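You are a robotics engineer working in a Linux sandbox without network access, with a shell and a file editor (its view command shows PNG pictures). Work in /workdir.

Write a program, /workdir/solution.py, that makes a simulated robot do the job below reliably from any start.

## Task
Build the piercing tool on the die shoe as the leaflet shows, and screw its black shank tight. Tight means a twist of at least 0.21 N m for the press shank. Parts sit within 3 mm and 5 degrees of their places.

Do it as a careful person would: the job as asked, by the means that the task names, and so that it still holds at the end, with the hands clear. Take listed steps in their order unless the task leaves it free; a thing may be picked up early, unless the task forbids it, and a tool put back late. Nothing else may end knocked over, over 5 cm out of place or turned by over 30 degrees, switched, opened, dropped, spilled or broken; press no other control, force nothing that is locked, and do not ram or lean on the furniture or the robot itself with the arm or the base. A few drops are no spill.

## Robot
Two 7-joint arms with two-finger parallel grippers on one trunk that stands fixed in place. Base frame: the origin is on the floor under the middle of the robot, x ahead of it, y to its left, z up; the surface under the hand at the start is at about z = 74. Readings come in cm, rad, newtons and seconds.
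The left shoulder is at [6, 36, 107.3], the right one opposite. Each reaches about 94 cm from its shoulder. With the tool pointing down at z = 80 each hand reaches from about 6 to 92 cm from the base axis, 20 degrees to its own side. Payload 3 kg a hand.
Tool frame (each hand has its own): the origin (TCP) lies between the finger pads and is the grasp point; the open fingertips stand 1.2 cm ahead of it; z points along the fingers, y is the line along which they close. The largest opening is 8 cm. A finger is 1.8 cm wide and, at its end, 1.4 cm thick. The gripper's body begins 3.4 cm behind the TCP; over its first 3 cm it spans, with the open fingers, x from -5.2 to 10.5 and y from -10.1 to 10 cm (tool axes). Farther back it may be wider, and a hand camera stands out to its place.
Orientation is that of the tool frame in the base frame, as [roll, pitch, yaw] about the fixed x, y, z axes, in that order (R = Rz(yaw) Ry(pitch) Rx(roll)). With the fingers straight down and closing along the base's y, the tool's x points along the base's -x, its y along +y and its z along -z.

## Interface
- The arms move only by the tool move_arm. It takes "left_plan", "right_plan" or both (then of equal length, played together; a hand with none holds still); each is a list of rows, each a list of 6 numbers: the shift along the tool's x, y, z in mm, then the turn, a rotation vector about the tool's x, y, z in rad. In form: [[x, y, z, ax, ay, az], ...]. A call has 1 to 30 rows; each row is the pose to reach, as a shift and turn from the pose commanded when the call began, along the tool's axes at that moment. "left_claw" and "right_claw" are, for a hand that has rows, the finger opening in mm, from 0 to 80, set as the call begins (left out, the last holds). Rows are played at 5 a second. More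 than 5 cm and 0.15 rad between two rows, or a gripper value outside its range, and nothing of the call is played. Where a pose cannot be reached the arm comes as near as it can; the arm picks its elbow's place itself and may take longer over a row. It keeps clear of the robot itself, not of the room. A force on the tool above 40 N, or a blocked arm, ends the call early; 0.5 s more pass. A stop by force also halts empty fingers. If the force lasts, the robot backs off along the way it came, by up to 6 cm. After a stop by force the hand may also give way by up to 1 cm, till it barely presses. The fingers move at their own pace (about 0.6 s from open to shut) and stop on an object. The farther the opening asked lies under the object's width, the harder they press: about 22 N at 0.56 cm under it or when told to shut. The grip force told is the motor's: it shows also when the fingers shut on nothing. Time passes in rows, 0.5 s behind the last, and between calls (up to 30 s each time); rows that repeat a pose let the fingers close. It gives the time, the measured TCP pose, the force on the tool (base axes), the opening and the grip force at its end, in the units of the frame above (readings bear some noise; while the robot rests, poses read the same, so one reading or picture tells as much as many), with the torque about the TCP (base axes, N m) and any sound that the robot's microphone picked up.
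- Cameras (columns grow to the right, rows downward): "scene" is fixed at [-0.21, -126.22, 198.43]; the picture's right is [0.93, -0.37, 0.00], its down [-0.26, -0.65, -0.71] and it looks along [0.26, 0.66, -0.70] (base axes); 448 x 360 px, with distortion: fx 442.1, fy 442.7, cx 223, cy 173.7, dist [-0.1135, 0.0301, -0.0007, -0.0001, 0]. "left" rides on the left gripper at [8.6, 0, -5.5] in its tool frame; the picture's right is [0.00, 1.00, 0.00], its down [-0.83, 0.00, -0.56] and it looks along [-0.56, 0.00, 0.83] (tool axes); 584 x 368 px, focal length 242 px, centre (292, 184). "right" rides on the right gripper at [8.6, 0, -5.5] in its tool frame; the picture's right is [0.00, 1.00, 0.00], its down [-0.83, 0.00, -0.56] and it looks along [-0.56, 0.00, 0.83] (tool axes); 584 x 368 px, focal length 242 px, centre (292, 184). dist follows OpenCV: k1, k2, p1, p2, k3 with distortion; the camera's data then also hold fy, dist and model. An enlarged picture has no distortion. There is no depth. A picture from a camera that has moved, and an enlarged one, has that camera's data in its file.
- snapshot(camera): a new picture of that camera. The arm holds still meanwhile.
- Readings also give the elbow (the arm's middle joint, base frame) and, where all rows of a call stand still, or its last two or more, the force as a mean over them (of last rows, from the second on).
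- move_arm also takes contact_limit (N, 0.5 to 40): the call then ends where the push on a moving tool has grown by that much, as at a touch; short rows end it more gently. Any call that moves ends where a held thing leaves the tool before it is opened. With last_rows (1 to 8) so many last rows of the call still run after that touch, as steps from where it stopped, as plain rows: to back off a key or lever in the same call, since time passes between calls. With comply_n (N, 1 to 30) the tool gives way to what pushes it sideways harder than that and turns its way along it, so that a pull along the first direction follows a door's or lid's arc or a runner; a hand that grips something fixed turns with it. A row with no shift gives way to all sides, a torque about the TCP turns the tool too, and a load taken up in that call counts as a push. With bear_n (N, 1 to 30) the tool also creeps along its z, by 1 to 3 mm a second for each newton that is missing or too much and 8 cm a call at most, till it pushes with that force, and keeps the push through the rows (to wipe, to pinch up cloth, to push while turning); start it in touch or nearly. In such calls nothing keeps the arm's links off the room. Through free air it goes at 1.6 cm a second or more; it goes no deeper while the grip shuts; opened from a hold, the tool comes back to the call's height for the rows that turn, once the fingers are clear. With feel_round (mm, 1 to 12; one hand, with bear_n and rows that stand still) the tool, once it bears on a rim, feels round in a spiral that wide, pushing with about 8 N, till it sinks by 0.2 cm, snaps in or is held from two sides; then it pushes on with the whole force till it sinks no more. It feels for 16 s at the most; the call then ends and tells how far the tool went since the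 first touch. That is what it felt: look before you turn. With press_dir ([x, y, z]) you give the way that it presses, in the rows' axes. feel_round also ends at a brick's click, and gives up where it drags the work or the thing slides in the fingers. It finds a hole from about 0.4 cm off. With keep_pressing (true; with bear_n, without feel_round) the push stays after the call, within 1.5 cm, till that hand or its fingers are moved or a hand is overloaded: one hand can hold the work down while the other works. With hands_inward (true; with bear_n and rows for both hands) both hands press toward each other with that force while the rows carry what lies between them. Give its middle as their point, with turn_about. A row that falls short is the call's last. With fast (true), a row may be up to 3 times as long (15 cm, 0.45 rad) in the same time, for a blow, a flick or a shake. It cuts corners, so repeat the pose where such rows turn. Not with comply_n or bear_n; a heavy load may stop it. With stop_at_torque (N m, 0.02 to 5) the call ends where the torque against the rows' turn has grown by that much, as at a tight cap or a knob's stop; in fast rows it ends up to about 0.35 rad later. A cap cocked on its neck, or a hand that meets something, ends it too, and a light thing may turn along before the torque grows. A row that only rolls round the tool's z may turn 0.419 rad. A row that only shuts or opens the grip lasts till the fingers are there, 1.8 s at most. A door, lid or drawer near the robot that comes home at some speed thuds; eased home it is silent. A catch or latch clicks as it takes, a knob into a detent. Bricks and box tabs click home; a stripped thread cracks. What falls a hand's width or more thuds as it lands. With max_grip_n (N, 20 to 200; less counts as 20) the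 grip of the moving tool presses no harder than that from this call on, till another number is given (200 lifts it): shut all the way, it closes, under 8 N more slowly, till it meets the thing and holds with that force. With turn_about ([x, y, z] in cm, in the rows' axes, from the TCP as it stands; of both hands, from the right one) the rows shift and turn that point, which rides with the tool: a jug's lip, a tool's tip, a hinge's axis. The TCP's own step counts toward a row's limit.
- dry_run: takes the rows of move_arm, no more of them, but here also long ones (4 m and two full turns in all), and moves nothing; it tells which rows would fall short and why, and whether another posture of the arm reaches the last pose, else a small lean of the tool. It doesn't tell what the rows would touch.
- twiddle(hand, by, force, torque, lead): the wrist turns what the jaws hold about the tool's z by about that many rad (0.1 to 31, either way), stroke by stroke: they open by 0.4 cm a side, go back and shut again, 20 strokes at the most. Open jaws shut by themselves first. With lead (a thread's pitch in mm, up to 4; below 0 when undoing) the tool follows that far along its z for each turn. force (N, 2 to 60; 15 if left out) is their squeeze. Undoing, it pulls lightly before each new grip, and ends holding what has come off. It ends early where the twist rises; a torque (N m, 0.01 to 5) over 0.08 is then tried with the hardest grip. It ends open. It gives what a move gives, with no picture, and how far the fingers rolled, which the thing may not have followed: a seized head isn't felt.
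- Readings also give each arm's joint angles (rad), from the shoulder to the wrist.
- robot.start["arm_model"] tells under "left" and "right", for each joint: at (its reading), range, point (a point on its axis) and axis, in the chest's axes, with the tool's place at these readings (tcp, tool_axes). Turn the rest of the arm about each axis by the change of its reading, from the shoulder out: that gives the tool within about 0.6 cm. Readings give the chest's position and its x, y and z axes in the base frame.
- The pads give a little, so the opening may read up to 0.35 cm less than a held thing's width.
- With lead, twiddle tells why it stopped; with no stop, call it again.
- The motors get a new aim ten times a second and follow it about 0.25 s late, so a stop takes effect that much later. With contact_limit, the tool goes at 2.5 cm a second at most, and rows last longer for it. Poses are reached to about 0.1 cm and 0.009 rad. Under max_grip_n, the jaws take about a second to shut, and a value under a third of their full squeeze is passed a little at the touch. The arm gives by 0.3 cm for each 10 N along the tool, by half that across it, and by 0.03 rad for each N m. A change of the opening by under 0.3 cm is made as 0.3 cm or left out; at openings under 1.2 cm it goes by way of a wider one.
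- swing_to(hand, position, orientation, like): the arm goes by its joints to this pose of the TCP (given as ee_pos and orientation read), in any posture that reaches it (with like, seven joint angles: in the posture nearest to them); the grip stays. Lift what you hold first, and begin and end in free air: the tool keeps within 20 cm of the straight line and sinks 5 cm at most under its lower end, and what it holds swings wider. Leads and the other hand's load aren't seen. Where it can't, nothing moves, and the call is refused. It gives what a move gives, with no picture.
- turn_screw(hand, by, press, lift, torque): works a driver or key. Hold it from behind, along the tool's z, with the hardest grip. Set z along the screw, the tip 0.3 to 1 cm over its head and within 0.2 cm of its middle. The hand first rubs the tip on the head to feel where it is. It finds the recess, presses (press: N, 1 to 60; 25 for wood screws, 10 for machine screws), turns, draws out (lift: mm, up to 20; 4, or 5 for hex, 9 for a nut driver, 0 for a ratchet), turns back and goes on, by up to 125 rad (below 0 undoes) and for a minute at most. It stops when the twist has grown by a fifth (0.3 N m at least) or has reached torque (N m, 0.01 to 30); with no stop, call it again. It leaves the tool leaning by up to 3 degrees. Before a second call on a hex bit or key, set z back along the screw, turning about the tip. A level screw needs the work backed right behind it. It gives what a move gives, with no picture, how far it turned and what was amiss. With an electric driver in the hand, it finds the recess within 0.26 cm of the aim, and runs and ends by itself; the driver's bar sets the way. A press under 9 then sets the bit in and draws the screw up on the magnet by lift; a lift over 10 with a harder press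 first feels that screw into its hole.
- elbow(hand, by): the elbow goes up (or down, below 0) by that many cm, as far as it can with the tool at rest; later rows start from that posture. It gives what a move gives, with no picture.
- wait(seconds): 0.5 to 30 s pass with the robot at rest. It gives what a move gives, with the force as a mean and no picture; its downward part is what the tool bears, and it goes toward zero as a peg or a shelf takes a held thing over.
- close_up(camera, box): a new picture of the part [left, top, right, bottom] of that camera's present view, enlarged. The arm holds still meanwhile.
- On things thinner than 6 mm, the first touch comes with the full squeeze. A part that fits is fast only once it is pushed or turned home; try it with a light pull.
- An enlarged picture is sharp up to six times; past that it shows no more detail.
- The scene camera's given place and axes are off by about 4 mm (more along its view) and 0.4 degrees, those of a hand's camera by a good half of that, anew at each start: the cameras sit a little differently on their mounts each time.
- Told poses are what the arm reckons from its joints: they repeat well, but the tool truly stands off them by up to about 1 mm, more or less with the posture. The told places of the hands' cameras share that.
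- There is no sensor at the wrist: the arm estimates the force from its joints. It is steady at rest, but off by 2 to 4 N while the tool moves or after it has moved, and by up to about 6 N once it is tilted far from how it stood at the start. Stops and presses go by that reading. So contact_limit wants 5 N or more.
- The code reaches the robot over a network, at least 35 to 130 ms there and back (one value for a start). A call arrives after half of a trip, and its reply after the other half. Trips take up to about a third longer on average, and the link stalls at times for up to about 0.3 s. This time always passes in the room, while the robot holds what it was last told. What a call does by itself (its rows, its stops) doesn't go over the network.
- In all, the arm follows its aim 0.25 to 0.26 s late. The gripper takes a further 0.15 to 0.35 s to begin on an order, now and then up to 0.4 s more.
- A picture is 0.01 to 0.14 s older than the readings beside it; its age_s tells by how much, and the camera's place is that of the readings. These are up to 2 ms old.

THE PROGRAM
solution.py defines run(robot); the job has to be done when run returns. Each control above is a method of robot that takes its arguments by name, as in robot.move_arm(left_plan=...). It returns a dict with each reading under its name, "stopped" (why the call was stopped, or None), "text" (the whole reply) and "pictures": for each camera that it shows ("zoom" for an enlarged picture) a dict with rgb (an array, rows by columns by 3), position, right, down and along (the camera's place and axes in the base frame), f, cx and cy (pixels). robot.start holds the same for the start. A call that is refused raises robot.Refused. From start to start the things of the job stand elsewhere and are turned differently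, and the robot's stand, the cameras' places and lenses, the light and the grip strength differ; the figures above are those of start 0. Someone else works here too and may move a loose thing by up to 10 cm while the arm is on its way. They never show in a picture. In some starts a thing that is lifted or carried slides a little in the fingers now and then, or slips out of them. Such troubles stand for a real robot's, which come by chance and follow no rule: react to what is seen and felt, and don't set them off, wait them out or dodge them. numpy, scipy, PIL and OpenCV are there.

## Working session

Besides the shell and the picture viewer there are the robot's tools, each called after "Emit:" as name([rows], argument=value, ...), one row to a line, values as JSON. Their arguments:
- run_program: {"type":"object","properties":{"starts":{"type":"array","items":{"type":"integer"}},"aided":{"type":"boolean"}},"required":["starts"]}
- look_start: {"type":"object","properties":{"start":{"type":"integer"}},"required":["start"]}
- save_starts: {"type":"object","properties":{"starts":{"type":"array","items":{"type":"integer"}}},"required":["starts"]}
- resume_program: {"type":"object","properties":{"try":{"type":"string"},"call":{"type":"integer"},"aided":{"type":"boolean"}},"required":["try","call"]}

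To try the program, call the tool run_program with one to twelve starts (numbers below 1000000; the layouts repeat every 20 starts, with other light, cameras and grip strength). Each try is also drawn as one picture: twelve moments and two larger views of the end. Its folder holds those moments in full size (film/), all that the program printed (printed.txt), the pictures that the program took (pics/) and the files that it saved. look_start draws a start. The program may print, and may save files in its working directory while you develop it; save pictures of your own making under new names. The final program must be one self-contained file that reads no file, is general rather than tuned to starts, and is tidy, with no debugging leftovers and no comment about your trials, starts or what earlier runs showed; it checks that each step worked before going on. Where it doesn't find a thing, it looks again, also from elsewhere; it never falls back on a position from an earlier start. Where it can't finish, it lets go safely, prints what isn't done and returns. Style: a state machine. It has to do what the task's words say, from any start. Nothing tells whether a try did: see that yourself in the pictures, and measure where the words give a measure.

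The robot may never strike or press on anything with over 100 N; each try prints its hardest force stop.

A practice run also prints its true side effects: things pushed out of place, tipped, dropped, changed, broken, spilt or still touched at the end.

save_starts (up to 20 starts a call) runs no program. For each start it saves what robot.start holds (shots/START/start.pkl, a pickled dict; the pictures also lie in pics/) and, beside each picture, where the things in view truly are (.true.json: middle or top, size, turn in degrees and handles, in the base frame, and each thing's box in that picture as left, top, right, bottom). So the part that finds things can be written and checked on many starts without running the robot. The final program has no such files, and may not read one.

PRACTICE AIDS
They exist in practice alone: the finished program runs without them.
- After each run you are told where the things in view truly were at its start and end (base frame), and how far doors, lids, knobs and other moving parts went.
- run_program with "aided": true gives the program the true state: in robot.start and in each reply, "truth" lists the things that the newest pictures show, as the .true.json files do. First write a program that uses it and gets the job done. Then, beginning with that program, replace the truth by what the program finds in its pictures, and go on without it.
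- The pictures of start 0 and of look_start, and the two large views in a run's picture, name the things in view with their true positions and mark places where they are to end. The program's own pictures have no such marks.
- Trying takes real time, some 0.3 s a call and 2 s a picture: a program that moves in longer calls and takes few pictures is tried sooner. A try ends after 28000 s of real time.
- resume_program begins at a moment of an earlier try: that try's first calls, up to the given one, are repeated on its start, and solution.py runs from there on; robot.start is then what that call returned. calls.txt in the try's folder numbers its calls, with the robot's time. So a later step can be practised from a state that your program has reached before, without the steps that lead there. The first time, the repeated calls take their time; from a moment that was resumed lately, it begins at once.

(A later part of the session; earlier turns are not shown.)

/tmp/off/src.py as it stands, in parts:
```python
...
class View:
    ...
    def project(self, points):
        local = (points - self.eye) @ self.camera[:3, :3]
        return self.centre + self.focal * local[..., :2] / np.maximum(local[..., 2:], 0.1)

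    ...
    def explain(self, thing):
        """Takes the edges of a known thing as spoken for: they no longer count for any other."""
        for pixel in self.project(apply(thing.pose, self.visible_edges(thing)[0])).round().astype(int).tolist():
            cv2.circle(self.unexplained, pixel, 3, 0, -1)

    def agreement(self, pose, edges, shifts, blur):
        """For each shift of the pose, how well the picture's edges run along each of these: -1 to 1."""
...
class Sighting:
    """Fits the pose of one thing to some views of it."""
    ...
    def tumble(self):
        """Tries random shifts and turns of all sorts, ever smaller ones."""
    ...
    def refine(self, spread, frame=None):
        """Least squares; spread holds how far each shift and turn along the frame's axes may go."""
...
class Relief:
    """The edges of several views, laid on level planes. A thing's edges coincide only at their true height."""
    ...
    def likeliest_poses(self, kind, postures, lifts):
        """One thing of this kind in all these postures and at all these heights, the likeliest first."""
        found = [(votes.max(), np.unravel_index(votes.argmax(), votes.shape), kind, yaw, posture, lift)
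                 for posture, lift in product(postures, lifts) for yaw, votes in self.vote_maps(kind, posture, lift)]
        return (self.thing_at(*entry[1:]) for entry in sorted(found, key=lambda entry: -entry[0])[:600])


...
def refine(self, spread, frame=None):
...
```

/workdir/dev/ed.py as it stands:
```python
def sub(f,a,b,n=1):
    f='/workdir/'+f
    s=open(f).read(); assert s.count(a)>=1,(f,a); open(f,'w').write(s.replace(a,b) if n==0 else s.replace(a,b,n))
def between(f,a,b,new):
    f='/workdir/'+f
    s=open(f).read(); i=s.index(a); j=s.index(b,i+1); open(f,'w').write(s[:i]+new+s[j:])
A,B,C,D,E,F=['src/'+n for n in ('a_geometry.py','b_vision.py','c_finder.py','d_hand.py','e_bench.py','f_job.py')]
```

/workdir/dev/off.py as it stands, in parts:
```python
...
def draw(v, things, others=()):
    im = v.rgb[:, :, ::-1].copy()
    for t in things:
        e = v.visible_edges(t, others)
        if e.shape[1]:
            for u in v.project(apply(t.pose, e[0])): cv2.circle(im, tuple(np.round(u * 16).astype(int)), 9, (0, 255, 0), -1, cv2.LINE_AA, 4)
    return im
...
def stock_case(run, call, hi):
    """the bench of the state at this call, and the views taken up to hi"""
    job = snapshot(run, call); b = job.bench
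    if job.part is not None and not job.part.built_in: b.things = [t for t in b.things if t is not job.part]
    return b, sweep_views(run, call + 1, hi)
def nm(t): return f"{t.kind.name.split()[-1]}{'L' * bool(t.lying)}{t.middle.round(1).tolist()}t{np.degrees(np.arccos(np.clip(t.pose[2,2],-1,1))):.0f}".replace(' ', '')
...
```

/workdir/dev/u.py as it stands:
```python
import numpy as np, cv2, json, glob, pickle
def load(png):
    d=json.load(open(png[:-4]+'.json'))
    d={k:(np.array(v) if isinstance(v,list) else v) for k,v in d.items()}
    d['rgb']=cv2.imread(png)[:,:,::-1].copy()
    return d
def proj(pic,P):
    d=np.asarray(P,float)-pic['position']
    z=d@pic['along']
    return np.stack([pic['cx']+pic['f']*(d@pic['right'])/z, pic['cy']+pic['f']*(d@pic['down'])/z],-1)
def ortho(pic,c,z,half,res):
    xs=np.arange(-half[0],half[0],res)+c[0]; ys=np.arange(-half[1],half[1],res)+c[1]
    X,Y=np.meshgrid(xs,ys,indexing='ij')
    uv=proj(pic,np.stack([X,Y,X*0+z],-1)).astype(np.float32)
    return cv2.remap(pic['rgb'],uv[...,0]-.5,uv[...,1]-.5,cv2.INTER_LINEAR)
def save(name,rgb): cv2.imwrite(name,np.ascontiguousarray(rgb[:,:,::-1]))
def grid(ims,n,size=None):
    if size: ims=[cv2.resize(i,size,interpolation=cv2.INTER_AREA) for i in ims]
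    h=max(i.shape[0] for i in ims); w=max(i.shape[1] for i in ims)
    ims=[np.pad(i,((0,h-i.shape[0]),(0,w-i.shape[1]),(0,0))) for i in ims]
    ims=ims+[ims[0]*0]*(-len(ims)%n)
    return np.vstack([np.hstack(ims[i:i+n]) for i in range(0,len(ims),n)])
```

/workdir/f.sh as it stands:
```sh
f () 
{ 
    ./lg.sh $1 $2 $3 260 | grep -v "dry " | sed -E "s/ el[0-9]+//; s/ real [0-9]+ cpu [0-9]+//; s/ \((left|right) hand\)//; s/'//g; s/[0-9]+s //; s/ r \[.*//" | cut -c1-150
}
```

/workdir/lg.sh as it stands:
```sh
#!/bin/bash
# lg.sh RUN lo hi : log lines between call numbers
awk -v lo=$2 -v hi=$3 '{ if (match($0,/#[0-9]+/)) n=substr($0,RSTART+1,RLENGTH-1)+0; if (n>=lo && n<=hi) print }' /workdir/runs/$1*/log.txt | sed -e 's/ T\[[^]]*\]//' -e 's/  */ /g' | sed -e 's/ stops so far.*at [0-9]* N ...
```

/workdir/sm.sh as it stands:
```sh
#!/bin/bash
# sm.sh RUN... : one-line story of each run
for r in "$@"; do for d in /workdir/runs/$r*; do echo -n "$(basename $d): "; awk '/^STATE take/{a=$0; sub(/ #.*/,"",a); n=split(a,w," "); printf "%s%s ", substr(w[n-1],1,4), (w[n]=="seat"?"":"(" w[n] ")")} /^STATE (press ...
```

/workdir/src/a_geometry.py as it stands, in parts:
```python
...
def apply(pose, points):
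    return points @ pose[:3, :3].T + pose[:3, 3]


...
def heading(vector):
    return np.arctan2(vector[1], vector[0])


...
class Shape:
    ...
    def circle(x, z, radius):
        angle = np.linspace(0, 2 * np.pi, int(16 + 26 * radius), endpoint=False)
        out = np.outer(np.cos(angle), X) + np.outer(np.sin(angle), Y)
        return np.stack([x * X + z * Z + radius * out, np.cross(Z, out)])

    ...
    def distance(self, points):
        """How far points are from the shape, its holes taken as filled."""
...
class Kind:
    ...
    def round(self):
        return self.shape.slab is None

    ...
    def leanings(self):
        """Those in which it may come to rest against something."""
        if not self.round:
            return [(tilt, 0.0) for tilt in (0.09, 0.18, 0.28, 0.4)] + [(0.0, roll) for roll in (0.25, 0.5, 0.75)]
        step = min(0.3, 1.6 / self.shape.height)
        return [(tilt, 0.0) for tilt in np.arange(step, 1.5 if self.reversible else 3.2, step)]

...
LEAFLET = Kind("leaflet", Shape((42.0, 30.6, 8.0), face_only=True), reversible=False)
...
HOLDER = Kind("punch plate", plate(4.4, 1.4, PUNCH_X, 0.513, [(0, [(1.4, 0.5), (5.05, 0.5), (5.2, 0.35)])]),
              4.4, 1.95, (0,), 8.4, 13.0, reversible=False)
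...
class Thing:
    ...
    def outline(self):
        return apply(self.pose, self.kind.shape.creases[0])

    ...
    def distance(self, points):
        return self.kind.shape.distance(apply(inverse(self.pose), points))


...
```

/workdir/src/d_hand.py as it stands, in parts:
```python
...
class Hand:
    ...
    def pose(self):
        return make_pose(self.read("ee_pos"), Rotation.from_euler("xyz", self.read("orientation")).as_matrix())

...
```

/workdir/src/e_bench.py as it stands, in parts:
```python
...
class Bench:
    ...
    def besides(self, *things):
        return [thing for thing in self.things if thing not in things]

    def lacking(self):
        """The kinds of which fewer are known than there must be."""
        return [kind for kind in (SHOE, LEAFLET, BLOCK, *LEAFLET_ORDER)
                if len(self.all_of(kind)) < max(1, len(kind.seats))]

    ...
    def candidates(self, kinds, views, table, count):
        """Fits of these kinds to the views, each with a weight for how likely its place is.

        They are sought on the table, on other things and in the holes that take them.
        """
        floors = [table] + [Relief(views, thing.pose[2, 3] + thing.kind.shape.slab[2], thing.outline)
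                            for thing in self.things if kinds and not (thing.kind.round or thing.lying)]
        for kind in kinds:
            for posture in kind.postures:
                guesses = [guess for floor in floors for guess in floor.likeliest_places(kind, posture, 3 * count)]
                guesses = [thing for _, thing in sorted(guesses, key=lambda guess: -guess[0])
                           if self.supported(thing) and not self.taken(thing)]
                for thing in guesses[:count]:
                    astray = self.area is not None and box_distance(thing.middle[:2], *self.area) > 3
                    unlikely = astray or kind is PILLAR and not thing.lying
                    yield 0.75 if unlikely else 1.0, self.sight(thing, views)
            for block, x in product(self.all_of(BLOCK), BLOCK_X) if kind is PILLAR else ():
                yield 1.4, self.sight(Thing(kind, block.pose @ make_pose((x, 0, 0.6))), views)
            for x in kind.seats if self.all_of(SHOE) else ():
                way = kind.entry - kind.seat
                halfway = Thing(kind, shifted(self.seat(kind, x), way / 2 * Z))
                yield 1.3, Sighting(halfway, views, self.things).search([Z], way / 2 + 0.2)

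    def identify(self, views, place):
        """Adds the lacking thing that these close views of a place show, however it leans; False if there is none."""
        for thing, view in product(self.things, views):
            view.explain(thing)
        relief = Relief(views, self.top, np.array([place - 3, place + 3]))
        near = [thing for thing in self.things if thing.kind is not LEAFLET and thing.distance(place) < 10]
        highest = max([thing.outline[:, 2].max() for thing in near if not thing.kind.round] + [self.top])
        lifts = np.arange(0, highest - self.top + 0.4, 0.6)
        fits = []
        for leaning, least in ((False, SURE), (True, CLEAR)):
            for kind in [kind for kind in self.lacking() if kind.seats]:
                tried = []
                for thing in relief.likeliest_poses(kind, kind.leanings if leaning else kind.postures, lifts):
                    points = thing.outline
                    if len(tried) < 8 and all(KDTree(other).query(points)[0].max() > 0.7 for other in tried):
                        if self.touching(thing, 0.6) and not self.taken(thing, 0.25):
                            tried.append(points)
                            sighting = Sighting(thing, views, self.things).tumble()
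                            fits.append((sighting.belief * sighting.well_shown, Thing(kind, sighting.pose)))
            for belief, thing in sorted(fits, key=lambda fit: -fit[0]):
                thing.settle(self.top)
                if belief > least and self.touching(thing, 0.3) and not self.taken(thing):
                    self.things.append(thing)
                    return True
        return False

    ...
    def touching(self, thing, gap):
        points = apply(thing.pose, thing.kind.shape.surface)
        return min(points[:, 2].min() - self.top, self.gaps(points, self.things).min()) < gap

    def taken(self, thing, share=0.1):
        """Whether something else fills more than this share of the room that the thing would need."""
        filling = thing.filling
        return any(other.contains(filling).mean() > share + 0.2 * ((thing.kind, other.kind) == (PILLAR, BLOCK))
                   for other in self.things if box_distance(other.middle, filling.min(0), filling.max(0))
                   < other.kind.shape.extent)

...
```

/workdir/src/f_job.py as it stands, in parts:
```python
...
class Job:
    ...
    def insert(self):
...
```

Emit:
run_program(starts=[71,73,79,75,64,66,67,68])

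```text
start 71: the program ran to its end; ended at 895 s after 448 calls; force stops 0; side effects: none; picture: runs/038_start71/film.png
truly, at the start (base frame, cm): guide pillar middle [57.3, 19.9, 80.8], turned -93.0 degrees; die button middle [33.0, -13.5, 75.2], turned -107.0 degrees; bronze pillar collar middle [54.5, -15.4, 74.8], turned 19.0 degrees; red rubber spring middle [49.3, 32.5, 75.5], turned 112.0 degrees; piercing punch middle [48.8, 15.3, 77.1], turned -155.0 degrees; guide pillar middle [57.0, 15.1, 80.8], turned -93.0 degrees; die button middle [35.5, 2.8, 75.2], turned -66.0 degrees; bronze pillar collar middle [38.7, 32.5, 74.8], turned 3.0 degrees; red rubber spring middle [35.1, 24.2, 75.5], turned -169.0 degrees; piercing punch middle [41.1, 3.3, 77.1], turned 50.0 degrees; yellow stripper plate middle [31.0, -28.9, 74.5], turned 98.0 degrees; punch plate middle [39.4, -39.8, 76.6], turned -87.0 degrees; blue top plate middle [53.0, -47.8, 74.6], turned 125.0 degrees; press shank middle [46.9, -30.9, 75.4], turned 54.0 degrees; leaflet middle [75.3, -22.8, 87.3], turned -83.0 degrees; pillar block middle [56.9, 12.7, 75.7], turned -93.0 degrees
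truly, at the end (base frame, cm): guide pillar middle [42.1, -8.0, 80.8], turned -28.0 degrees; bronze pillar collar middle [42.0, -8.0, 77.6], turned -27.0 degrees; red rubber spring middle [42.1, -8.0, 80.9], turned 160.0 degrees; guide pillar middle [41.9, -22.0, 80.8], turned -45.0 degrees; bronze pillar collar middle [42.0, -22.0, 77.6], turned -117.0 degrees; red rubber spring middle [41.9, -22.0, 80.9], turned 84.0 degrees; yellow stripper plate middle [42.0, -15.0, 78.9], turned 89.0 degrees; punch plate middle [42.0, -15.0, 85.0], turned -91.0 degrees; blue top plate middle [42.1, -15.0, 85.5], turned -92.0 degrees; press shank middle [42.0, -15.0, 88.1], turned -47.0 degrees
setback 124 the die button is not where it was

start 73: the program ran to its end; ended at 757 s after 501 calls; force stops 0; side effects: none; picture: runs/038_start73/film.png
truly, at the start (base frame, cm): guide pillar middle [70.5, 22.2, 80.8], turned -98.0 degrees; die button middle [44.7, 28.4, 75.2], turned -89.0 degrees; bronze pillar collar middle [70.2, -0.5, 74.8], turned -35.0 degrees; red rubber spring middle [42.0, 8.2, 75.5], turned -110.0 degrees; piercing punch middle [60.4, 4.2, 77.1], turned 136.0 degrees; guide pillar middle [69.8, 17.5, 80.8], turned -98.0 degrees; die button middle [51.7, 14.8, 75.2], turned 78.0 degrees; bronze pillar collar middle [44.9, 0.2, 74.8], turned -118.0 degrees; red rubber spring middle [48.6, 20.9, 75.5], turned 63.0 degrees; piercing punch middle [73.9, -17.1, 77.1], turned -79.0 degrees; yellow stripper plate middle [43.8, -41.6, 74.5], turned 58.0 degrees; punch plate middle [54.0, -35.0, 76.6], turned -90.0 degrees; blue top plate middle [70.2, -37.6, 74.6], turned 169.0 degrees; press shank middle [44.1, -22.4, 75.4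], turned 41.0 degrees; die shoe middle [57.0, -10.0, 75.4], turned -90.0 degrees; pillar block middle [69.5, 15.1, 75.7], turned -98.0 degrees
truly, at the end (base frame, cm): guide pillar middle [57.0, -2.9, 80.8], turned -30.0 degrees; die button middle [57.0, -12.8, 76.8], turned -74.0 degrees; bronze pillar collar middle [57.0, -17.0, 77.6], turned 134.0 degrees; red rubber spring middle [56.9, -2.9, 80.9], turned 162.0 degrees; piercing punch middle [60.4, 4.2, 77.1], turned 136.0 degrees; guide pillar middle [57.0, -17.1, 80.8], turned -30.0 degrees; die button middle [57.1, -7.2, 76.8], turned 0.0 degrees; red rubber spring middle [57.0, -17.0, 80.9], turned -44.0 degrees; piercing punch middle [73.9, -17.1, 77.1], turned -79.0 degrees; yellow stripper plate middle [57.0, -10.0, 78.9], turned 90.0 degrees; punch plate middle [56.4, -11.1, 86.5], turned -96.0 degrees; blue top plate middle [70.2, -37.6, 74.6], turned 169.0 degrees; press shank middle [44.1, -22.4, 75.4], turned 41.0 degrees; die shoe middle [57.0, -10.0, 75.4], turned -90.0 degrees
setback 229 the bronze collar slipped out
setback 330 the punch plate slipped out

start 79: the program ran to its end; ended at 844 s after 454 calls; force stops 0; side effects: none; picture: runs/038_start79/film.png
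truly, at the start (base frame, cm): guide pillar middle [56.5, 33.5, 80.8], turned -92.0 degrees; die button middle [27.1, -4.2, 75.2], turned 113.0 degrees; bronze pillar collar middle [64.9, 44.0, 74.8], turned 34.0 degrees; red rubber spring middle [37.3, 12.0, 75.5], turned -120.0 degrees; piercing punch middle [51.8, 18.8, 77.1], turned -116.0 degrees; guide pillar middle [56.4, 28.7, 80.8], turned -92.0 degrees; die button middle [41.3, 31.4, 75.2], turned 99.0 degrees; bronze pillar collar middle [46.3, 15.7, 74.8], turned -109.0 degrees; red rubber spring middle [69.3, 29.6, 75.5], turned -92.0 degrees; piercing punch middle [37.9, 47.0, 77.1], turned 81.0 degrees; yellow stripper plate middle [32.7, -19.4, 74.5], turned 99.0 degrees; punch plate middle [49.6, -34.6, 76.6], turned -93.0 degrees; blue top plate middle [60.7, -18.8, 74.6], turned -80.0 degrees; press shank middle [60.6, 9.1, 75.4], turned -131.0 degrees; die shoe middle [47.0, 0.0, 75.4], turned -90.0 degrees; pillar block middle [56.3, 26.3, 75.7], turned -92.0 degrees
truly, at the end (base frame, cm): guide pillar middle [46.9, -7.0, 80.8], turned -45.0 degrees; bronze pillar collar middle [47.0, 7.0, 77.6], turned 35.0 degrees; red rubber spring middle [46.9, -7.0, 80.9], turned -61.0 degrees; piercing punch middle [47.0, 2.7, 81.7], turned -117.0 degrees; guide pillar middle [47.0, 7.0, 80.8], turned -30.0 degrees; die button middle [47.0, -2.8, 76.8], turned 115.0 degrees; bronze pillar collar middle [47.0, -7.0, 77.6], turned -35.0 degrees; red rubber spring middle [47.1, 7.0, 80.9], turned -47.0 degrees; piercing punch middle [46.9, -2.8, 81.7], turned 35.0 degrees; yellow stripper plate middle [47.0, 0.0, 78.9], turned 89.0 degrees; punch plate middle [47.0, 0.0, 85.0], turned -91.0 degrees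; blue top plate middle [47.0, 0.0, 85.5], turned -91.0 degrees; press shank middle [47.0, 0.0, 88.1], turned -54.0 degrees
setback 362 the blue top plate is not where it was

start 75: the program ran to its end; ended at 841 s after 456 calls; force stops 0; side effects: none; picture: runs/038_start75/film.png
truly, at the start (base frame, cm): guide pillar middle [44.9, 37.7, 80.8], turned -87.0 degrees; die button middle [32.0, 5.8, 75.2], turned 177.0 degrees; bronze pillar collar middle [52.0, -4.1, 74.8], turned -3.0 degrees; red rubber spring middle [29.4, -0.9, 75.5], turned -95.0 degrees; piercing punch middle [66.5, 37.9, 77.1], turned 88.0 degrees; guide pillar middle [45.1, 32.9, 80.8], turned -87.0 degrees; die button middle [28.5, 26.4, 75.2], turned 141.0 degrees; bronze pillar collar middle [52.1, 12.1, 74.8], turned 64.0 degrees; red rubber spring middle [43.3, 14.3, 75.5], turned -100.0 degrees; piercing punch middle [37.3, 18.6, 77.1], turned 127.0 degrees; yellow stripper plate middle [31.7, -16.8, 74.5], turned 97.0 degrees; punch plate middle [39.0, -25.0, 76.6], turned -90.0 degrees; blue top plate middle [57.4, -18.0, 74.6], turned -85.0 degrees; press shank middle [45.7, -16.3, 75.4], turned 118.0 degrees; leaflet middle [76.3, -1.9, 87.3], turned -96.0 degrees; pillar block middle [45.3, 30.5, 75.7], turned -87.0 degrees
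truly, at the end (base frame, cm): guide pillar middle [41.9, -7.0, 80.8], turned -41.0 degrees; bronze pillar collar middle [42.0, -7.0, 77.6], turned 11.0 degrees; piercing punch middle [42.0, 2.7, 81.7], turned 56.0 degrees; guide pillar middle [42.1, 7.0, 80.8], turned -30.0 degrees; bronze pillar collar middle [42.0, 7.0, 77.6], turned 79.0 degrees; red rubber spring middle [41.9, -7.1, 80.9], turned -16.0 degrees; piercing punch middle [41.9, -2.8, 81.7], turned 125.0 degrees; yellow stripper plate middle [42.0, -0.1, 78.9], turned 89.0 degrees; punch plate middle [42.0, -0.1, 85.0], turned -91.0 degrees; blue top plate middle [41.9, 0.0, 85.5], turned -92.0 degrees; press shank middle [42.0, -0.1, 88.1], turned 43.0 degrees
setback 255 the red spring is not where it was

start 64: the program ran to its end; ended at 769 s after 430 calls; force stops 0; side effects: none; picture: runs/038_start64/film.png
truly, at the start (base frame, cm): guide pillar middle [50.0, 23.7, 80.8], turned -113.0 degrees; die button middle [60.3, 0.7, 75.2], turned -113.0 degrees; bronze pillar collar middle [52.9, 32.9, 74.8], turned 11.0 degrees; red rubber spring middle [26.9, 9.8, 75.5], turned -114.0 degrees; piercing punch middle [28.2, 22.6, 77.1], turned -156.0 degrees; guide pillar middle [48.1, 19.3, 80.8], turned -113.0 degrees; die button middle [58.2, 33.7, 75.2], turned -119.0 degrees; bronze pillar collar middle [58.6, 7.3, 74.8], turned 36.0 degrees; red rubber spring middle [34.9, 33.2, 75.5], turned 21.0 degrees; piercing punch middle [43.9, 30.8, 77.1], turned -19.0 degrees; yellow stripper plate middle [43.0, -29.2, 74.5], turned -82.0 degrees; punch plate middle [54.9, -18.5, 76.6], turned -106.0 degrees; blue top plate middle [60.4, -33.7, 74.6], turned 180.0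 degrees; press shank middle [26.5, -5.5, 75.4], turned -27.0 degrees; leaflet middle [75.1, 0.2, 87.3], turned -92.0 degrees; pillar block middle [47.1, 17.1, 75.7], turned -113.0 degrees
truly, at the end (base frame, cm): guide pillar middle [41.9, -11.9, 80.8], turned -61.0 degrees; die button middle [42.0, -7.8, 76.8], turned -144.0 degrees; bronze pillar collar middle [42.0, -12.0, 77.6], turned 132.0 degrees; red rubber spring middle [42.0, 2.1, 80.9], turned 140.0 degrees; guide pillar middle [42.0, 2.1, 80.8], turned -29.0 degrees; die button middle [42.0, -2.2, 76.8], turned -104.0 degrees; bronze pillar collar middle [42.0, 2.0, 77.6], turned 67.0 degrees; piercing punch middle [41.9, -7.7, 81.7], turned -78.0 degrees; yellow stripper plate middle [42.0, -4.9, 78.9], turned -90.0 degrees; punch plate middle [42.0, -4.9, 85.0], turned -91.0 degrees; blue top plate middle [42.0, -4.9, 85.5], turned -91.0 degrees; press shank middle [42.0, -4.9, 88.1], turned -66.0 degrees
setback 323 the piercing punch slipped out

start 66: the program ran to its end; ended at 852 s after 447 calls; force stops 0; side effects: none; picture: runs/038_start66/film.png
truly, at the start (base frame, cm): guide pillar middle [60.7, 31.0, 80.8], turned -78.0 degrees; die button middle [64.4, 8.4, 75.2], turned -51.0 degrees; bronze pillar collar middle [68.4, -13.5, 74.8], turned -115.0 degrees; red rubber spring middle [48.0, 28.0, 75.5], turned -19.0 degrees; piercing punch middle [71.1, 15.1, 77.1], turned 55.0 degrees; guide pillar middle [61.7, 26.3, 80.8], turned -78.0 degrees; die button middle [38.8, 14.3, 75.2], turned 150.0 degrees; bronze pillar collar middle [38.3, 29.1, 74.8], turned 81.0 degrees; red rubber spring middle [46.3, 33.9, 75.5], turned 37.0 degrees; piercing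 punch middle [42.8, 28.5, 77.1], turned -138.0 degrees; punch plate middle [45.0, -32.3, 76.6], turned -92.0 degrees; blue top plate middle [58.8, -38.4, 74.6], turned -170.0 degrees; press shank middle [69.2, 8.5, 75.4], turned -85.0 degrees; die shoe middle [52.0, -5.0, 75.4], turned -90.0 degrees; leaflet middle [83.7, -10.0, 87.3], turned -91.0 degrees; pillar block middle [62.2, 23.9, 75.7], turned -78.0 degrees
truly, at the end (base frame, cm): guide pillar middle [52.1, 2.0, 80.8], turned -30.0 degrees; die button middle [52.0, -7.9, 76.8], turned -92.0 degrees; red rubber spring middle [52.1, 2.0, 80.9], turned -17.0 degrees; piercing punch middle [51.9, -7.8, 81.7], turned 39.0 degrees; guide pillar middle [51.9, -12.0, 80.8], turned -31.0 degrees; bronze pillar collar middle [52.0, -12.0, 77.6], turned -81.0 degrees; red rubber spring middle [51.9, -12.0, 80.9], turned 7.0 degrees; piercing punch middle [52.1, -2.2, 81.7], turned -139.0 degrees; yellow stripper plate middle [52.0, -5.0, 78.9], turned -91.0 degrees; punch plate middle [52.0, -5.0, 85.0], turned -91.0 degrees; blue top plate middle [52.0, -5.0, 85.5], turned -91.0 degrees; press shank middle [52.0, -5.0, 88.1], turned -85.0 degrees
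setback 381 the press shank is not where it was

start 67: the program ran to its end; ended at 827 s after 469 calls; force stops 0; side effects: none; picture: runs/038_start67/film.png
truly, at the start (base frame, cm): guide pillar middle [58.5, 39.4, 80.8], turned -89.0 degrees; die button middle [48.1, 34.8, 75.2], turned -95.0 degrees; bronze pillar collar middle [40.0, 19.4, 74.8], turned 174.0 degrees; red rubber spring middle [32.8, 28.6, 75.5], turned -130.0 degrees; piercing punch middle [52.1, 19.7, 77.1], turned 81.0 degrees; guide pillar middle [58.6, 34.7, 80.8], turned -89.0 degrees; die button middle [57.4, 50.2, 75.2], turned -2.0 degrees; bronze pillar collar middle [31.7, 15.0, 74.8], turned 75.0 degrees; red rubber spring middle [60.1, 13.8, 75.5], turned 114.0 degrees; piercing punch middle [34.9, 36.9, 77.1], turned -74.0 degrees; yellow stripper plate middle [34.0, 0.4, 74.5], turned -92.0 degrees; punch plate middle [57.6, -20.1, 76.6], turned 89.0 degrees; blue top plate middle [39.2, -28.0, 74.6], turned 130.0 degrees; press shank middle [40.1, -13.6, 75.4], turned 90.0 degrees; leaflet middle [76.3, 14.5, 87.3], turned -84.0 degrees; die shoe middle [47.0, 5.0, 75.4], turned -90.0 degrees
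truly, at the end (base frame, cm): guide pillar middle [47.1, 12.1, 80.8], turned -31.0 degrees; die button middle [47.0, 2.2, 76.8], turned -110.0 degrees; bronze pillar collar middle [47.0, 12.0, 77.6], turned -138.0 degrees; red rubber spring middle [47.0, -1.9, 80.9], turned 106.0 degrees; piercing punch middle [47.1, 8.0, 81.7], turned 81.0 degrees; guide pillar middle [47.0, -1.9, 80.8], turned -25.0 degrees; die button middle [47.1, 7.8, 76.8], turned 30.0 degrees; bronze pillar collar middle [47.0, -2.0, 77.6], turned 166.0 degrees; red rubber spring middle [47.1, 12.1, 80.9], turned 134.0 degrees; piercing punch middle [47.0, 2.4, 81.7], turned -137.0 degrees; yellow stripper plate middle [47.0, 5.1, 78.9], turned -90.0 degrees; punch plate middle [47.0, 5.1, 85.0], turned 89.0 degrees; blue top plate middle [47.0, 5.1, 85.5], turned 89.0 degrees; press shank middle [47.0, 5.1, 88.1], turned 27.0 degrees
setback 161 the guide pillar slipped out
setback 362 the piercing punch slipped out

start 68: the program ran to its end; ended at 825 s after 441 calls; force stops 0; side effects: none; picture: runs/038_start68/film.png
truly, at the start (base frame, cm): guide pillar middle [68.5, 23.1, 80.8], turned -87.0 degrees; die button middle [44.0, -19.4, 75.2], turned -24.0 degrees; bronze pillar collar middle [72.0, -7.4, 74.8], turned -91.0 degrees; red rubber spring middle [68.9, 32.7, 75.5], turned -3.0 degrees; piercing punch middle [58.9, 12.2, 77.1], turned 39.0 degrees; guide pillar middle [68.8, 18.3, 80.8], turned -87.0 degrees; die button middle [49.6, 24.8, 75.2], turned -11.0 degrees; bronze pillar collar middle [43.8, -9.6, 74.8], turned -26.0 degrees; red rubber spring middle [69.7, 2.5, 75.5], turned -128.0 degrees; piercing punch middle [40.9,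 6.7, 77.1], turned 176.0 degrees; yellow stripper plate middle [44.9, -35.4, 74.5], turned 90.0 degrees; punch plate middle [52.0, -39.5, 76.6], turned -98.0 degrees; blue top plate middle [63.5, -36.0, 74.6], turned -99.0 degrees; press shank middle [73.0, -27.9, 75.4], turned 132.0 degrees; die shoe middle [57.0, -10.0, 75.4], turned -90.0 degrees; pillar block middle [68.9, 15.9, 75.7], turned -87.0 degrees
truly, at the end (base frame, cm): guide pillar middle [57.1, -3.0, 80.8], turned -30.0 degrees; bronze pillar collar middle [57.0, -17.0, 77.6], turned -106.0 degrees; red rubber spring middle [57.1, -3.0, 80.9], turned 43.0 degrees; piercing punch middle [57.0, -12.8, 81.7], turned 7.0 degrees; guide pillar middle [56.9, -17.0, 80.8], turned -30.0 degrees; red rubber spring middle [56.9, -17.0, 80.9], turned 157.0 degrees; yellow stripper plate middle [57.0, -10.0, 78.9], turned 89.0 degrees; punch plate middle [57.0, -10.0, 85.0], turned -91.0 degrees; blue top plate middle [57.0, -10.0, 85.5], turned -91.0 degrees; press shank middle [57.0, -10.0, 88.1], turned 63.0 degrees
```

```bash
cd /workdir && ./sm.sh 038; . ./f.sh; f 038_start73 322 345; grep -E "STOCK|IDENT" runs/038_start73/log.txt | sed -n '5,22p' | cut -c1-200
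```

```text
038_start64: i i butt <press> butt <press> pill pill coll coll plat spri spri <back_off> plat punc punc [piercing punch slipped out #323] i punc plat shan(move) shan(stand) shan <finish> 
038_start66: i i i butt <press> butt <press> pill pill coll coll plat spri spri <back_off> plat punc punc plat shan(move) [press shank is not where it was #380] i shan(move) shan(stand) shan <finish> 
038_start67: i i i i butt <press> butt <press> pill [guide pillar slipped out #161] i pill pill coll coll plat spri spri plat punc punc [piercing punch slipped out #362] i punc plat shan(move) shan(stand) shan <finish> 
038_start68: i i i butt <press> butt <press> pill pill coll coll plat spri spri plat punc punc plat shan(move) shan(stand) shan <back_off> <finish> 
038_start71: i i i i butt <press> butt [die button is not where it was #123] i butt <press> pill pill coll coll plat spri spri plat punc punc plat shan(move) shan(stand) shan <finish> 
038_start73: i i i i butt <press> butt <press> pill pill coll coll [bronze collar slipped out #229] i coll plat spri spri plat [punch plate slipped out #330] i s i s i s i s i s i s 
038_start75: i i i i butt <press> butt <press> pill pill coll coll plat spri [red spring is not where it was #254] i spri spri <back_off> plat punc punc plat shan(move) shan(stand) shan <back_off> <finish> 
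038_start79: i i i i butt <press> butt <press> pill pill coll coll plat spri <back_off> spri plat punc punc plat [blue top plate is not where it was #360] i plat shan(move) shan(stand) shan <finish> 
 #322 r p[ 54.03 -34.9 80.45] a[ 1.57 -0.2 0.16] F[0.1 0.1 0.1] o5.58 g0.1
 SEE measure punch plate sc 0.65 n [270, 429] at [ 54.05 -34.93 74.08] d [0.04 0.04 0.01]
 #325 r p[ 54.02 -34.87 78.97] a[ 1.57 -0.2 0.16] F[-0.6 1.5 1.1] o5.58 g0.1
 #326 r {contact_limit: 12} p[ 54.09 -34.93 76.04] a[ 1.57 -0.2 0.16] F[-1.2 1.6 1.6] o5.58 g0.1
 #327 r {right_claw: 0.0, max_grip_n: 200} p[ 54.06 -34.94 76.04] a[ 1.57 -0.2 -0.06] F[-1.7 1.4 1.5] o4.37 g27.1
 #328 r p[ 54.01 -34.91 79.54] a[ 1.57 -0.2 0.16] F[ 0.3 0.8 -1.8] o4.37 g26.9
STATE carry punch plate seat #328
 #330 r p[ 56.86 -10.61 91.37] a[ 1.57 0. -0.36] F[-0.2 0.9 0.7] o2.57 g0.1 stopped in row 12: the held thing left the tool; the commanded pose is now
SETBACK the punch plate slipped out
STATE recover punch plate seat #330
 #331 r {right_claw: 56.0} p[ 56.84 -10.57 91.38] a[ 1.57 0. -0.36] F[-1. -0.5 0.5] o5.62 g0.0
 #332 r p[ 56.81 -10.65 100.01] a[ 1.57 0. -0.36] F[0.9 1.2 1.4] o5.62 g0.0
 #333 r p[55.02 -1.6 99.95] a[ 0. 35.1 -0.56] F[-0.5 0.9 1.4] o5.62 g0.1
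 #335 r p[ 63.4 -10.58 99.6 ] a[ 0. 41.7 0.16] F[-0.3 1.5 -0.3] o5.62 g0.1
 #337 r p[ 55.36 -19.6 100.34] a[ 0. 30. 0.16] F[-0.9 0.5 0.8] o5.62 g0.0
STATE find_parts #338
 STOCK gone new doubts
STATE inspect #338
STATE search #338
 #339 r p[ 55.39 -19.52 104.05] a[ 0. 30. 0.16] F[-0.8 0.7 0.1] o5.62 g0.1
 #340 r p[ 38.51 -41.91 105.57] a[ 0. 41.9 0.16] F[1.9 0.6 0.7] o5.62 g0.0
 #342 r p[ 50.96 -41.95 106.64] a[ 0. 25.1 -0.04] F[0.9 1.5 0.9] o5.62 g0.0
 #344 r p[ 61.1 -42. 107.88] a[ 0. 7.9 -0.04] F[-0.3 0.1 0.1] o5.62 g0.0
  STOCK gone new doubts
  STOCK gone new doubts
  STOCK gone new doubts
  STOCK gone new doubts
  STOCK gone new doubts
  STOCK gone new doubts
```

View /workdir/runs/038_start73/film.png

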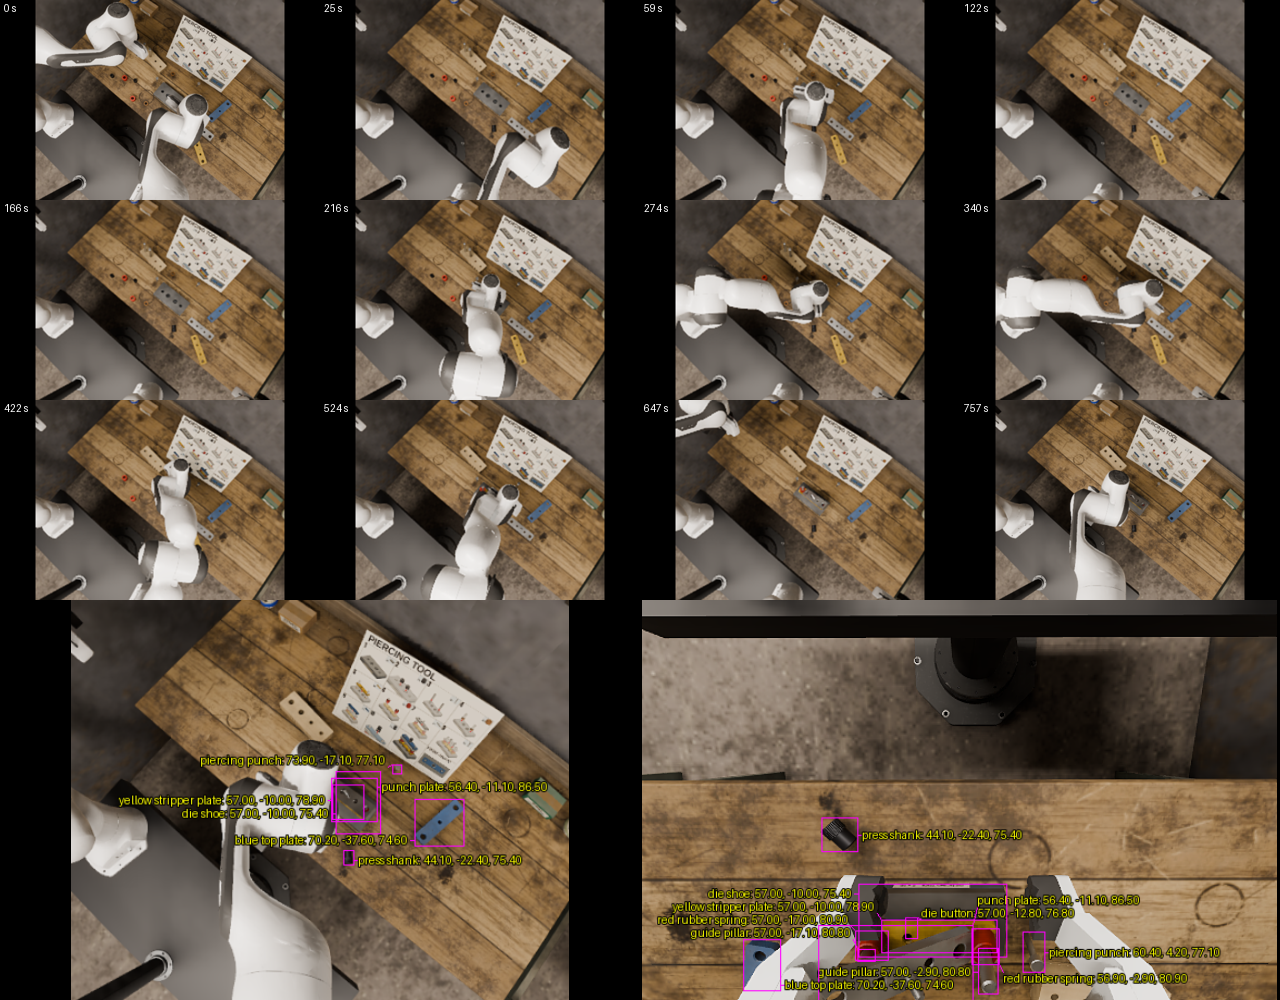

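```bash
cd /workdir && cat > /tmp/t.py <<'EOF'
import sys; sys.path.insert(0,'/workdir/dev')
from off import *
b,vs=stock_case('038_start73',330,338)
cv2.imwrite('/workdir/pics/m.png',grid([v.rgb[:,:,::-1] for v in vs],3))
EOF
python3 /tmp/t.py; grep -c . runs/038_start73/calls.txt; grep -B1 -A3 "left the tool" runs/03[5-8]*/log.txt | grep -E "left the tool" | sed -E 's/ F\[.*row/ row/; s/: the held.*//' | cut -c1-150
```

```text
501
runs/035_start42/log.txt:    #613 933s  l  p[45.79 26.73 79.11] a[-0.92 23.6  -0.36] row 10 (left hand)
runs/036_start48/log.txt:    #303 489s  l  p[42.33 -6.41 78.88] a[-1.6   0.2   0.04] row 5 (left hand)
runs/036_start48/log.txt:    #331 537s  l  p[44.85  4.69 82.59] a[-1.6  -0.7   0.36] row 6 (left hand)
runs/036_start48/log.txt:    #465 740s  r  p[ 61.8  -14.18  81.78] a[-0.   -0.2  -0.16] row 5 (right hand)
runs/037_start50/log.txt:    #254 401s  l  p[30.29 -5.45 78.86] a[-1.54  0.    0.36] row 5 (left hand)
runs/038_start64/log.txt:    #323 494s  l  p[43.77 30.87 83.73] a[-1.05  0.3   0.04] row 5 (left hand)
runs/038_start67/log.txt:    #161 282s  l  p[55.57 29.24 91.05] a[-0.76  0.3   0.26] row 5 (left hand)
runs/038_start67/log.txt:    #362 559s  l  p[34.83 36.98 83.65] a[-0.79 -0.2  -0.16] row 5 (left hand)
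runs/038_start73/log.txt:    #229 401s  r  p[64.31 -7.58 85.04] a[ 1.02 -0.7  -0.16] row 9 (right hand)
runs/038_start73/log.txt:    #330 544s  r  p[ 56.86 -10.61  91.37] a[ 1.57  0.   -0.36] row 12 (right hand)
```

View /workdir/pics/m.png

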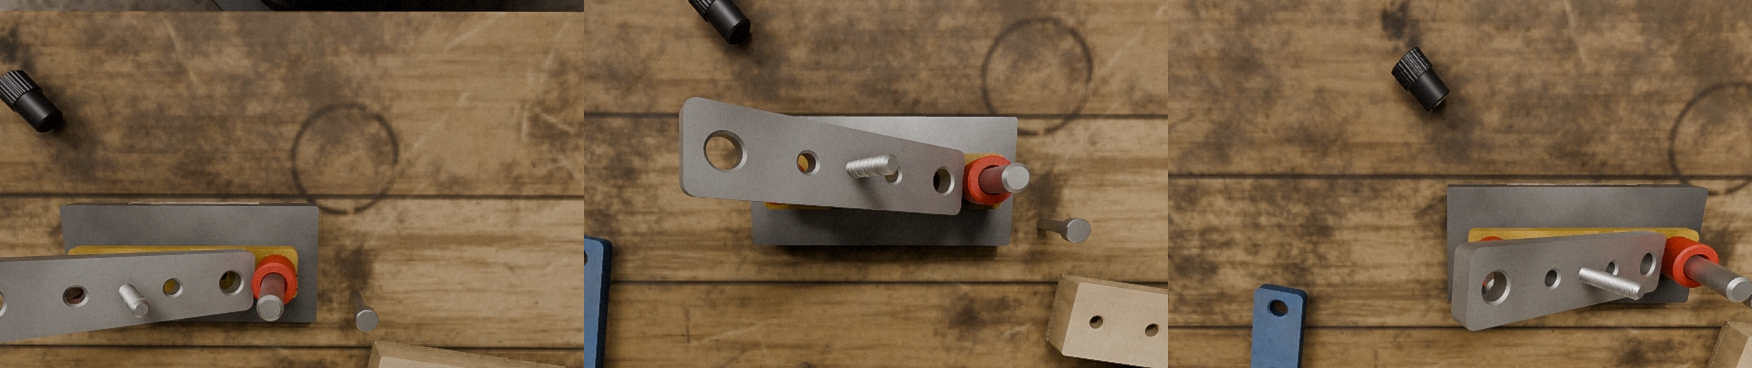

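```bash
cd /workdir && cat t7.py | head -40; cat > /tmp/e6.py <<'EOF'
import sys; sys.path.insert(0,'/workdir/dev')
from ed import *
sub(A,'''            return [(tilt, 0.0) for tilt in (0.09, 0.18, 0.28, 0.4)] + [(0.0, roll) for roll in (0.25, 0.5, 0.75)]''',
'''            return [(tilt, 0.0) for tilt in np.arange(0.09, 0.85, 0.1)] + [(0.0, roll) for roll in (0.25, 0.5, 0.75)]''')
sub(E,'''        relief = Relief(views, self.top, np.array([place - 3, place + 3]))
        near = [thing for thing in self.things if thing.kind is not LEAFLET and thing.distance(place) < 10]
''','''        kinds = [kind for kind in self.lacking() if kind.seats]
        reach = max([kind.size for kind in kinds] + [3])
        relief = Relief(views, self.top, np.array([place - reach, place + reach]))
        foot = np.r_[place[:2], self.top]
        near = [thing for thing in self.things if thing.kind is not LEAFLET and thing.distance(foot) < 12]
''')
sub(E,'''            for kind in [kind for kind in self.lacking() if kind.seats]:
                tried = []''','''            for kind in kinds:
                tried = []''')
EOF
python3 /tmp/e6.py; cat > /tmp/t.py <<'EOF'
import sys,time; sys.path.insert(0,'/workdir/dev')
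from off import *
b,vs=stock_case('038_start73',330,338)
t0=time.time(); print(b.identify(vs,np.array([56.9,-10.6,90])),time.time()-t0); t=b.things[-1]; print(nm(t),t.pose[:3,2], Sighting(t,vs,b.besides(t)).score)
cv2.imwrite('/workdir/pics/m.png',grid([draw(v,[t]) for v in vs],3))
EOF
python3 /tmp/t.py
```

```text
import sys,re,time; sys.path.insert(0,'/workdir/dev')
from off import *
cases=[('035_start37',465,473,(39.5,-20.8,76)),('035_start37',457,465,(39.5,-18,76)),('035_start41',90,98,(46.6,7.9,78)),('035_start42',694,702,(57.1,7.9,75.6)),('035_start37',68,76,(35,-8.4,76)),('035_start42',547,555,(27,11,75.6)),('035_start43',176,184,(37.5,-3.6,76)),('035_start43',755,763,(48,3,76))]
ims=[]
for run,call,hi,place in cases:
    b,vs=stock_case(run,call,hi); n=len(b.things); t0=time.time()
    b.identify(vs,np.array(place)); dt=time.time()-t0
    new=b.things[n:]
    print(run,call,len(vs),[round(v.scale(np.array(place))) for v in vs],f'{dt:.0f}s',[(nm(t),round(Sighting(t,vs,b.things[:n]).belief,2)) for t in new])
    ims.append(cv2.resize(draw(vs[-1],new,b.things[:n]),(438,276),interpolation=cv2.INTER_AREA))
while len(ims)%3: ims.append(ims[0]*0)
cv2.imwrite('/workdir/pics/m.png',np.vstack([np.hstack(ims[i:i+3]) for i in range(0,len(ims),3)]))
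False 40.98074793815613
collar[57.0,-16.9,77.7]t0 [-0. -0.  1.] 0.0
```

```bash
cd /workdir && cat > /tmp/t.py <<'EOF'
import sys,time; sys.path.insert(0,'/workdir/dev')
from off import *
b,vs=stock_case('038_start73',330,338)
for t,v in product(b.things,vs): v.explain(t)
place=np.array([56.9,-10.6,90])
r=Relief(vs,b.top,np.array([place-9,place+9]))
t0=time.time()
L=list(r.likeliest_poses(HOLDER,HOLDER.leanings,[4.8,5.4,6.0])); print(time.time()-t0)
for t in L[:8]: print(nm(t),t.pose[:3,2],round(heading(t.pose[:3,0]),2),b.touching(t,.6),b.taken(t,.25))
for t in L[:3]:
    s=Sighting(t,vs,b.things); a=s.score; s.tumble(); T=Thing(HOLDER,s.pose); print(a,s.score,nm(T),T.outline[:,2].min(),b.touching(T,.3),b.taken(T),s.well_shown)
cv2.imwrite('/workdir/pics/m.png',grid([draw(v,[T]) for v in vs],3))
EOF
python3 /tmp/t.py
```

```text
4.876508712768555
plate[56.5,-11.0,86.5]t34 [0.05 0.55 0.83] 1.49 True False
plate[56.3,-11.2,86.5]t34 [0.07 0.55 0.83] 1.44 True False
plate[56.3,-11.4,85.9]t28 [0.05 0.47 0.88] 1.47 True False
plate[56.3,-11.0,87.1]t34 [0.05 0.55 0.83] 1.49 True False
plate[56.7,-11.2,86.5]t34 [0.02 0.56 0.83] 1.53 True False
plate[56.5,-11.0,86.5]t40 [0.07 0.63 0.77] 1.46 True False
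plate[56.3,-11.2,87.1]t34 [0.07 0.55 0.83] 1.44 True False
plate[56.5,-11.2,85.9]t34 [0.07 0.55 0.83] 1.44 True False
0.2431927254725666 0.3538907477002896 plate[56.4,-11.0,86.6]t33 79.50304824264869 True False True
0.10339024558237637 0.3651446616687069 plate[56.4,-11.1,86.6]t33 79.49407647008907 True False True
0.039226375513169126 0.3677777118252521 plate[56.4,-11.0,86.6]t33 79.46758434324883 True False True
```

```bash
cd /workdir && cat >> /tmp/t.py <<'EOF'
s.refine([.2,.2,.2,.03,.03,.03]); print('refined',s.score)
for v in vs: v.unexplained[:]=1
print('no mask',s.score); s.tumble(); print(s.score); s.refine([.2,.2,.2,.03,.03,.03]); print(s.score,[round(Sighting(Thing(HOLDER,s.pose),[v],b.things).score,2) for v in vs])
ims=[]
for v,e in s.shown:
    im=v.rgb[:,:,::-1].copy(); a=v.agreement(s.pose,e,np.zeros((1,3)),1.0)[0]
    for u,k in zip(v.project(apply(s.pose,e[0])),a): cv2.circle(im,tuple(np.round(u*16).astype(int)),16,(0,255,0) if k>.4 else (0,0,255),-1,cv2.LINE_AA,4)
    ims.append(im)
cv2.imwrite('/workdir/pics/m.png',grid(ims,3))
EOF
python3 /tmp/t.py | tail -4
```

```text
refined 0.36674356899947896
no mask 0.6665018313516134
0.6766144267961309
0.6664749383141018 [np.float64(0.56), np.float64(0.65), np.float64(0.69)]
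```

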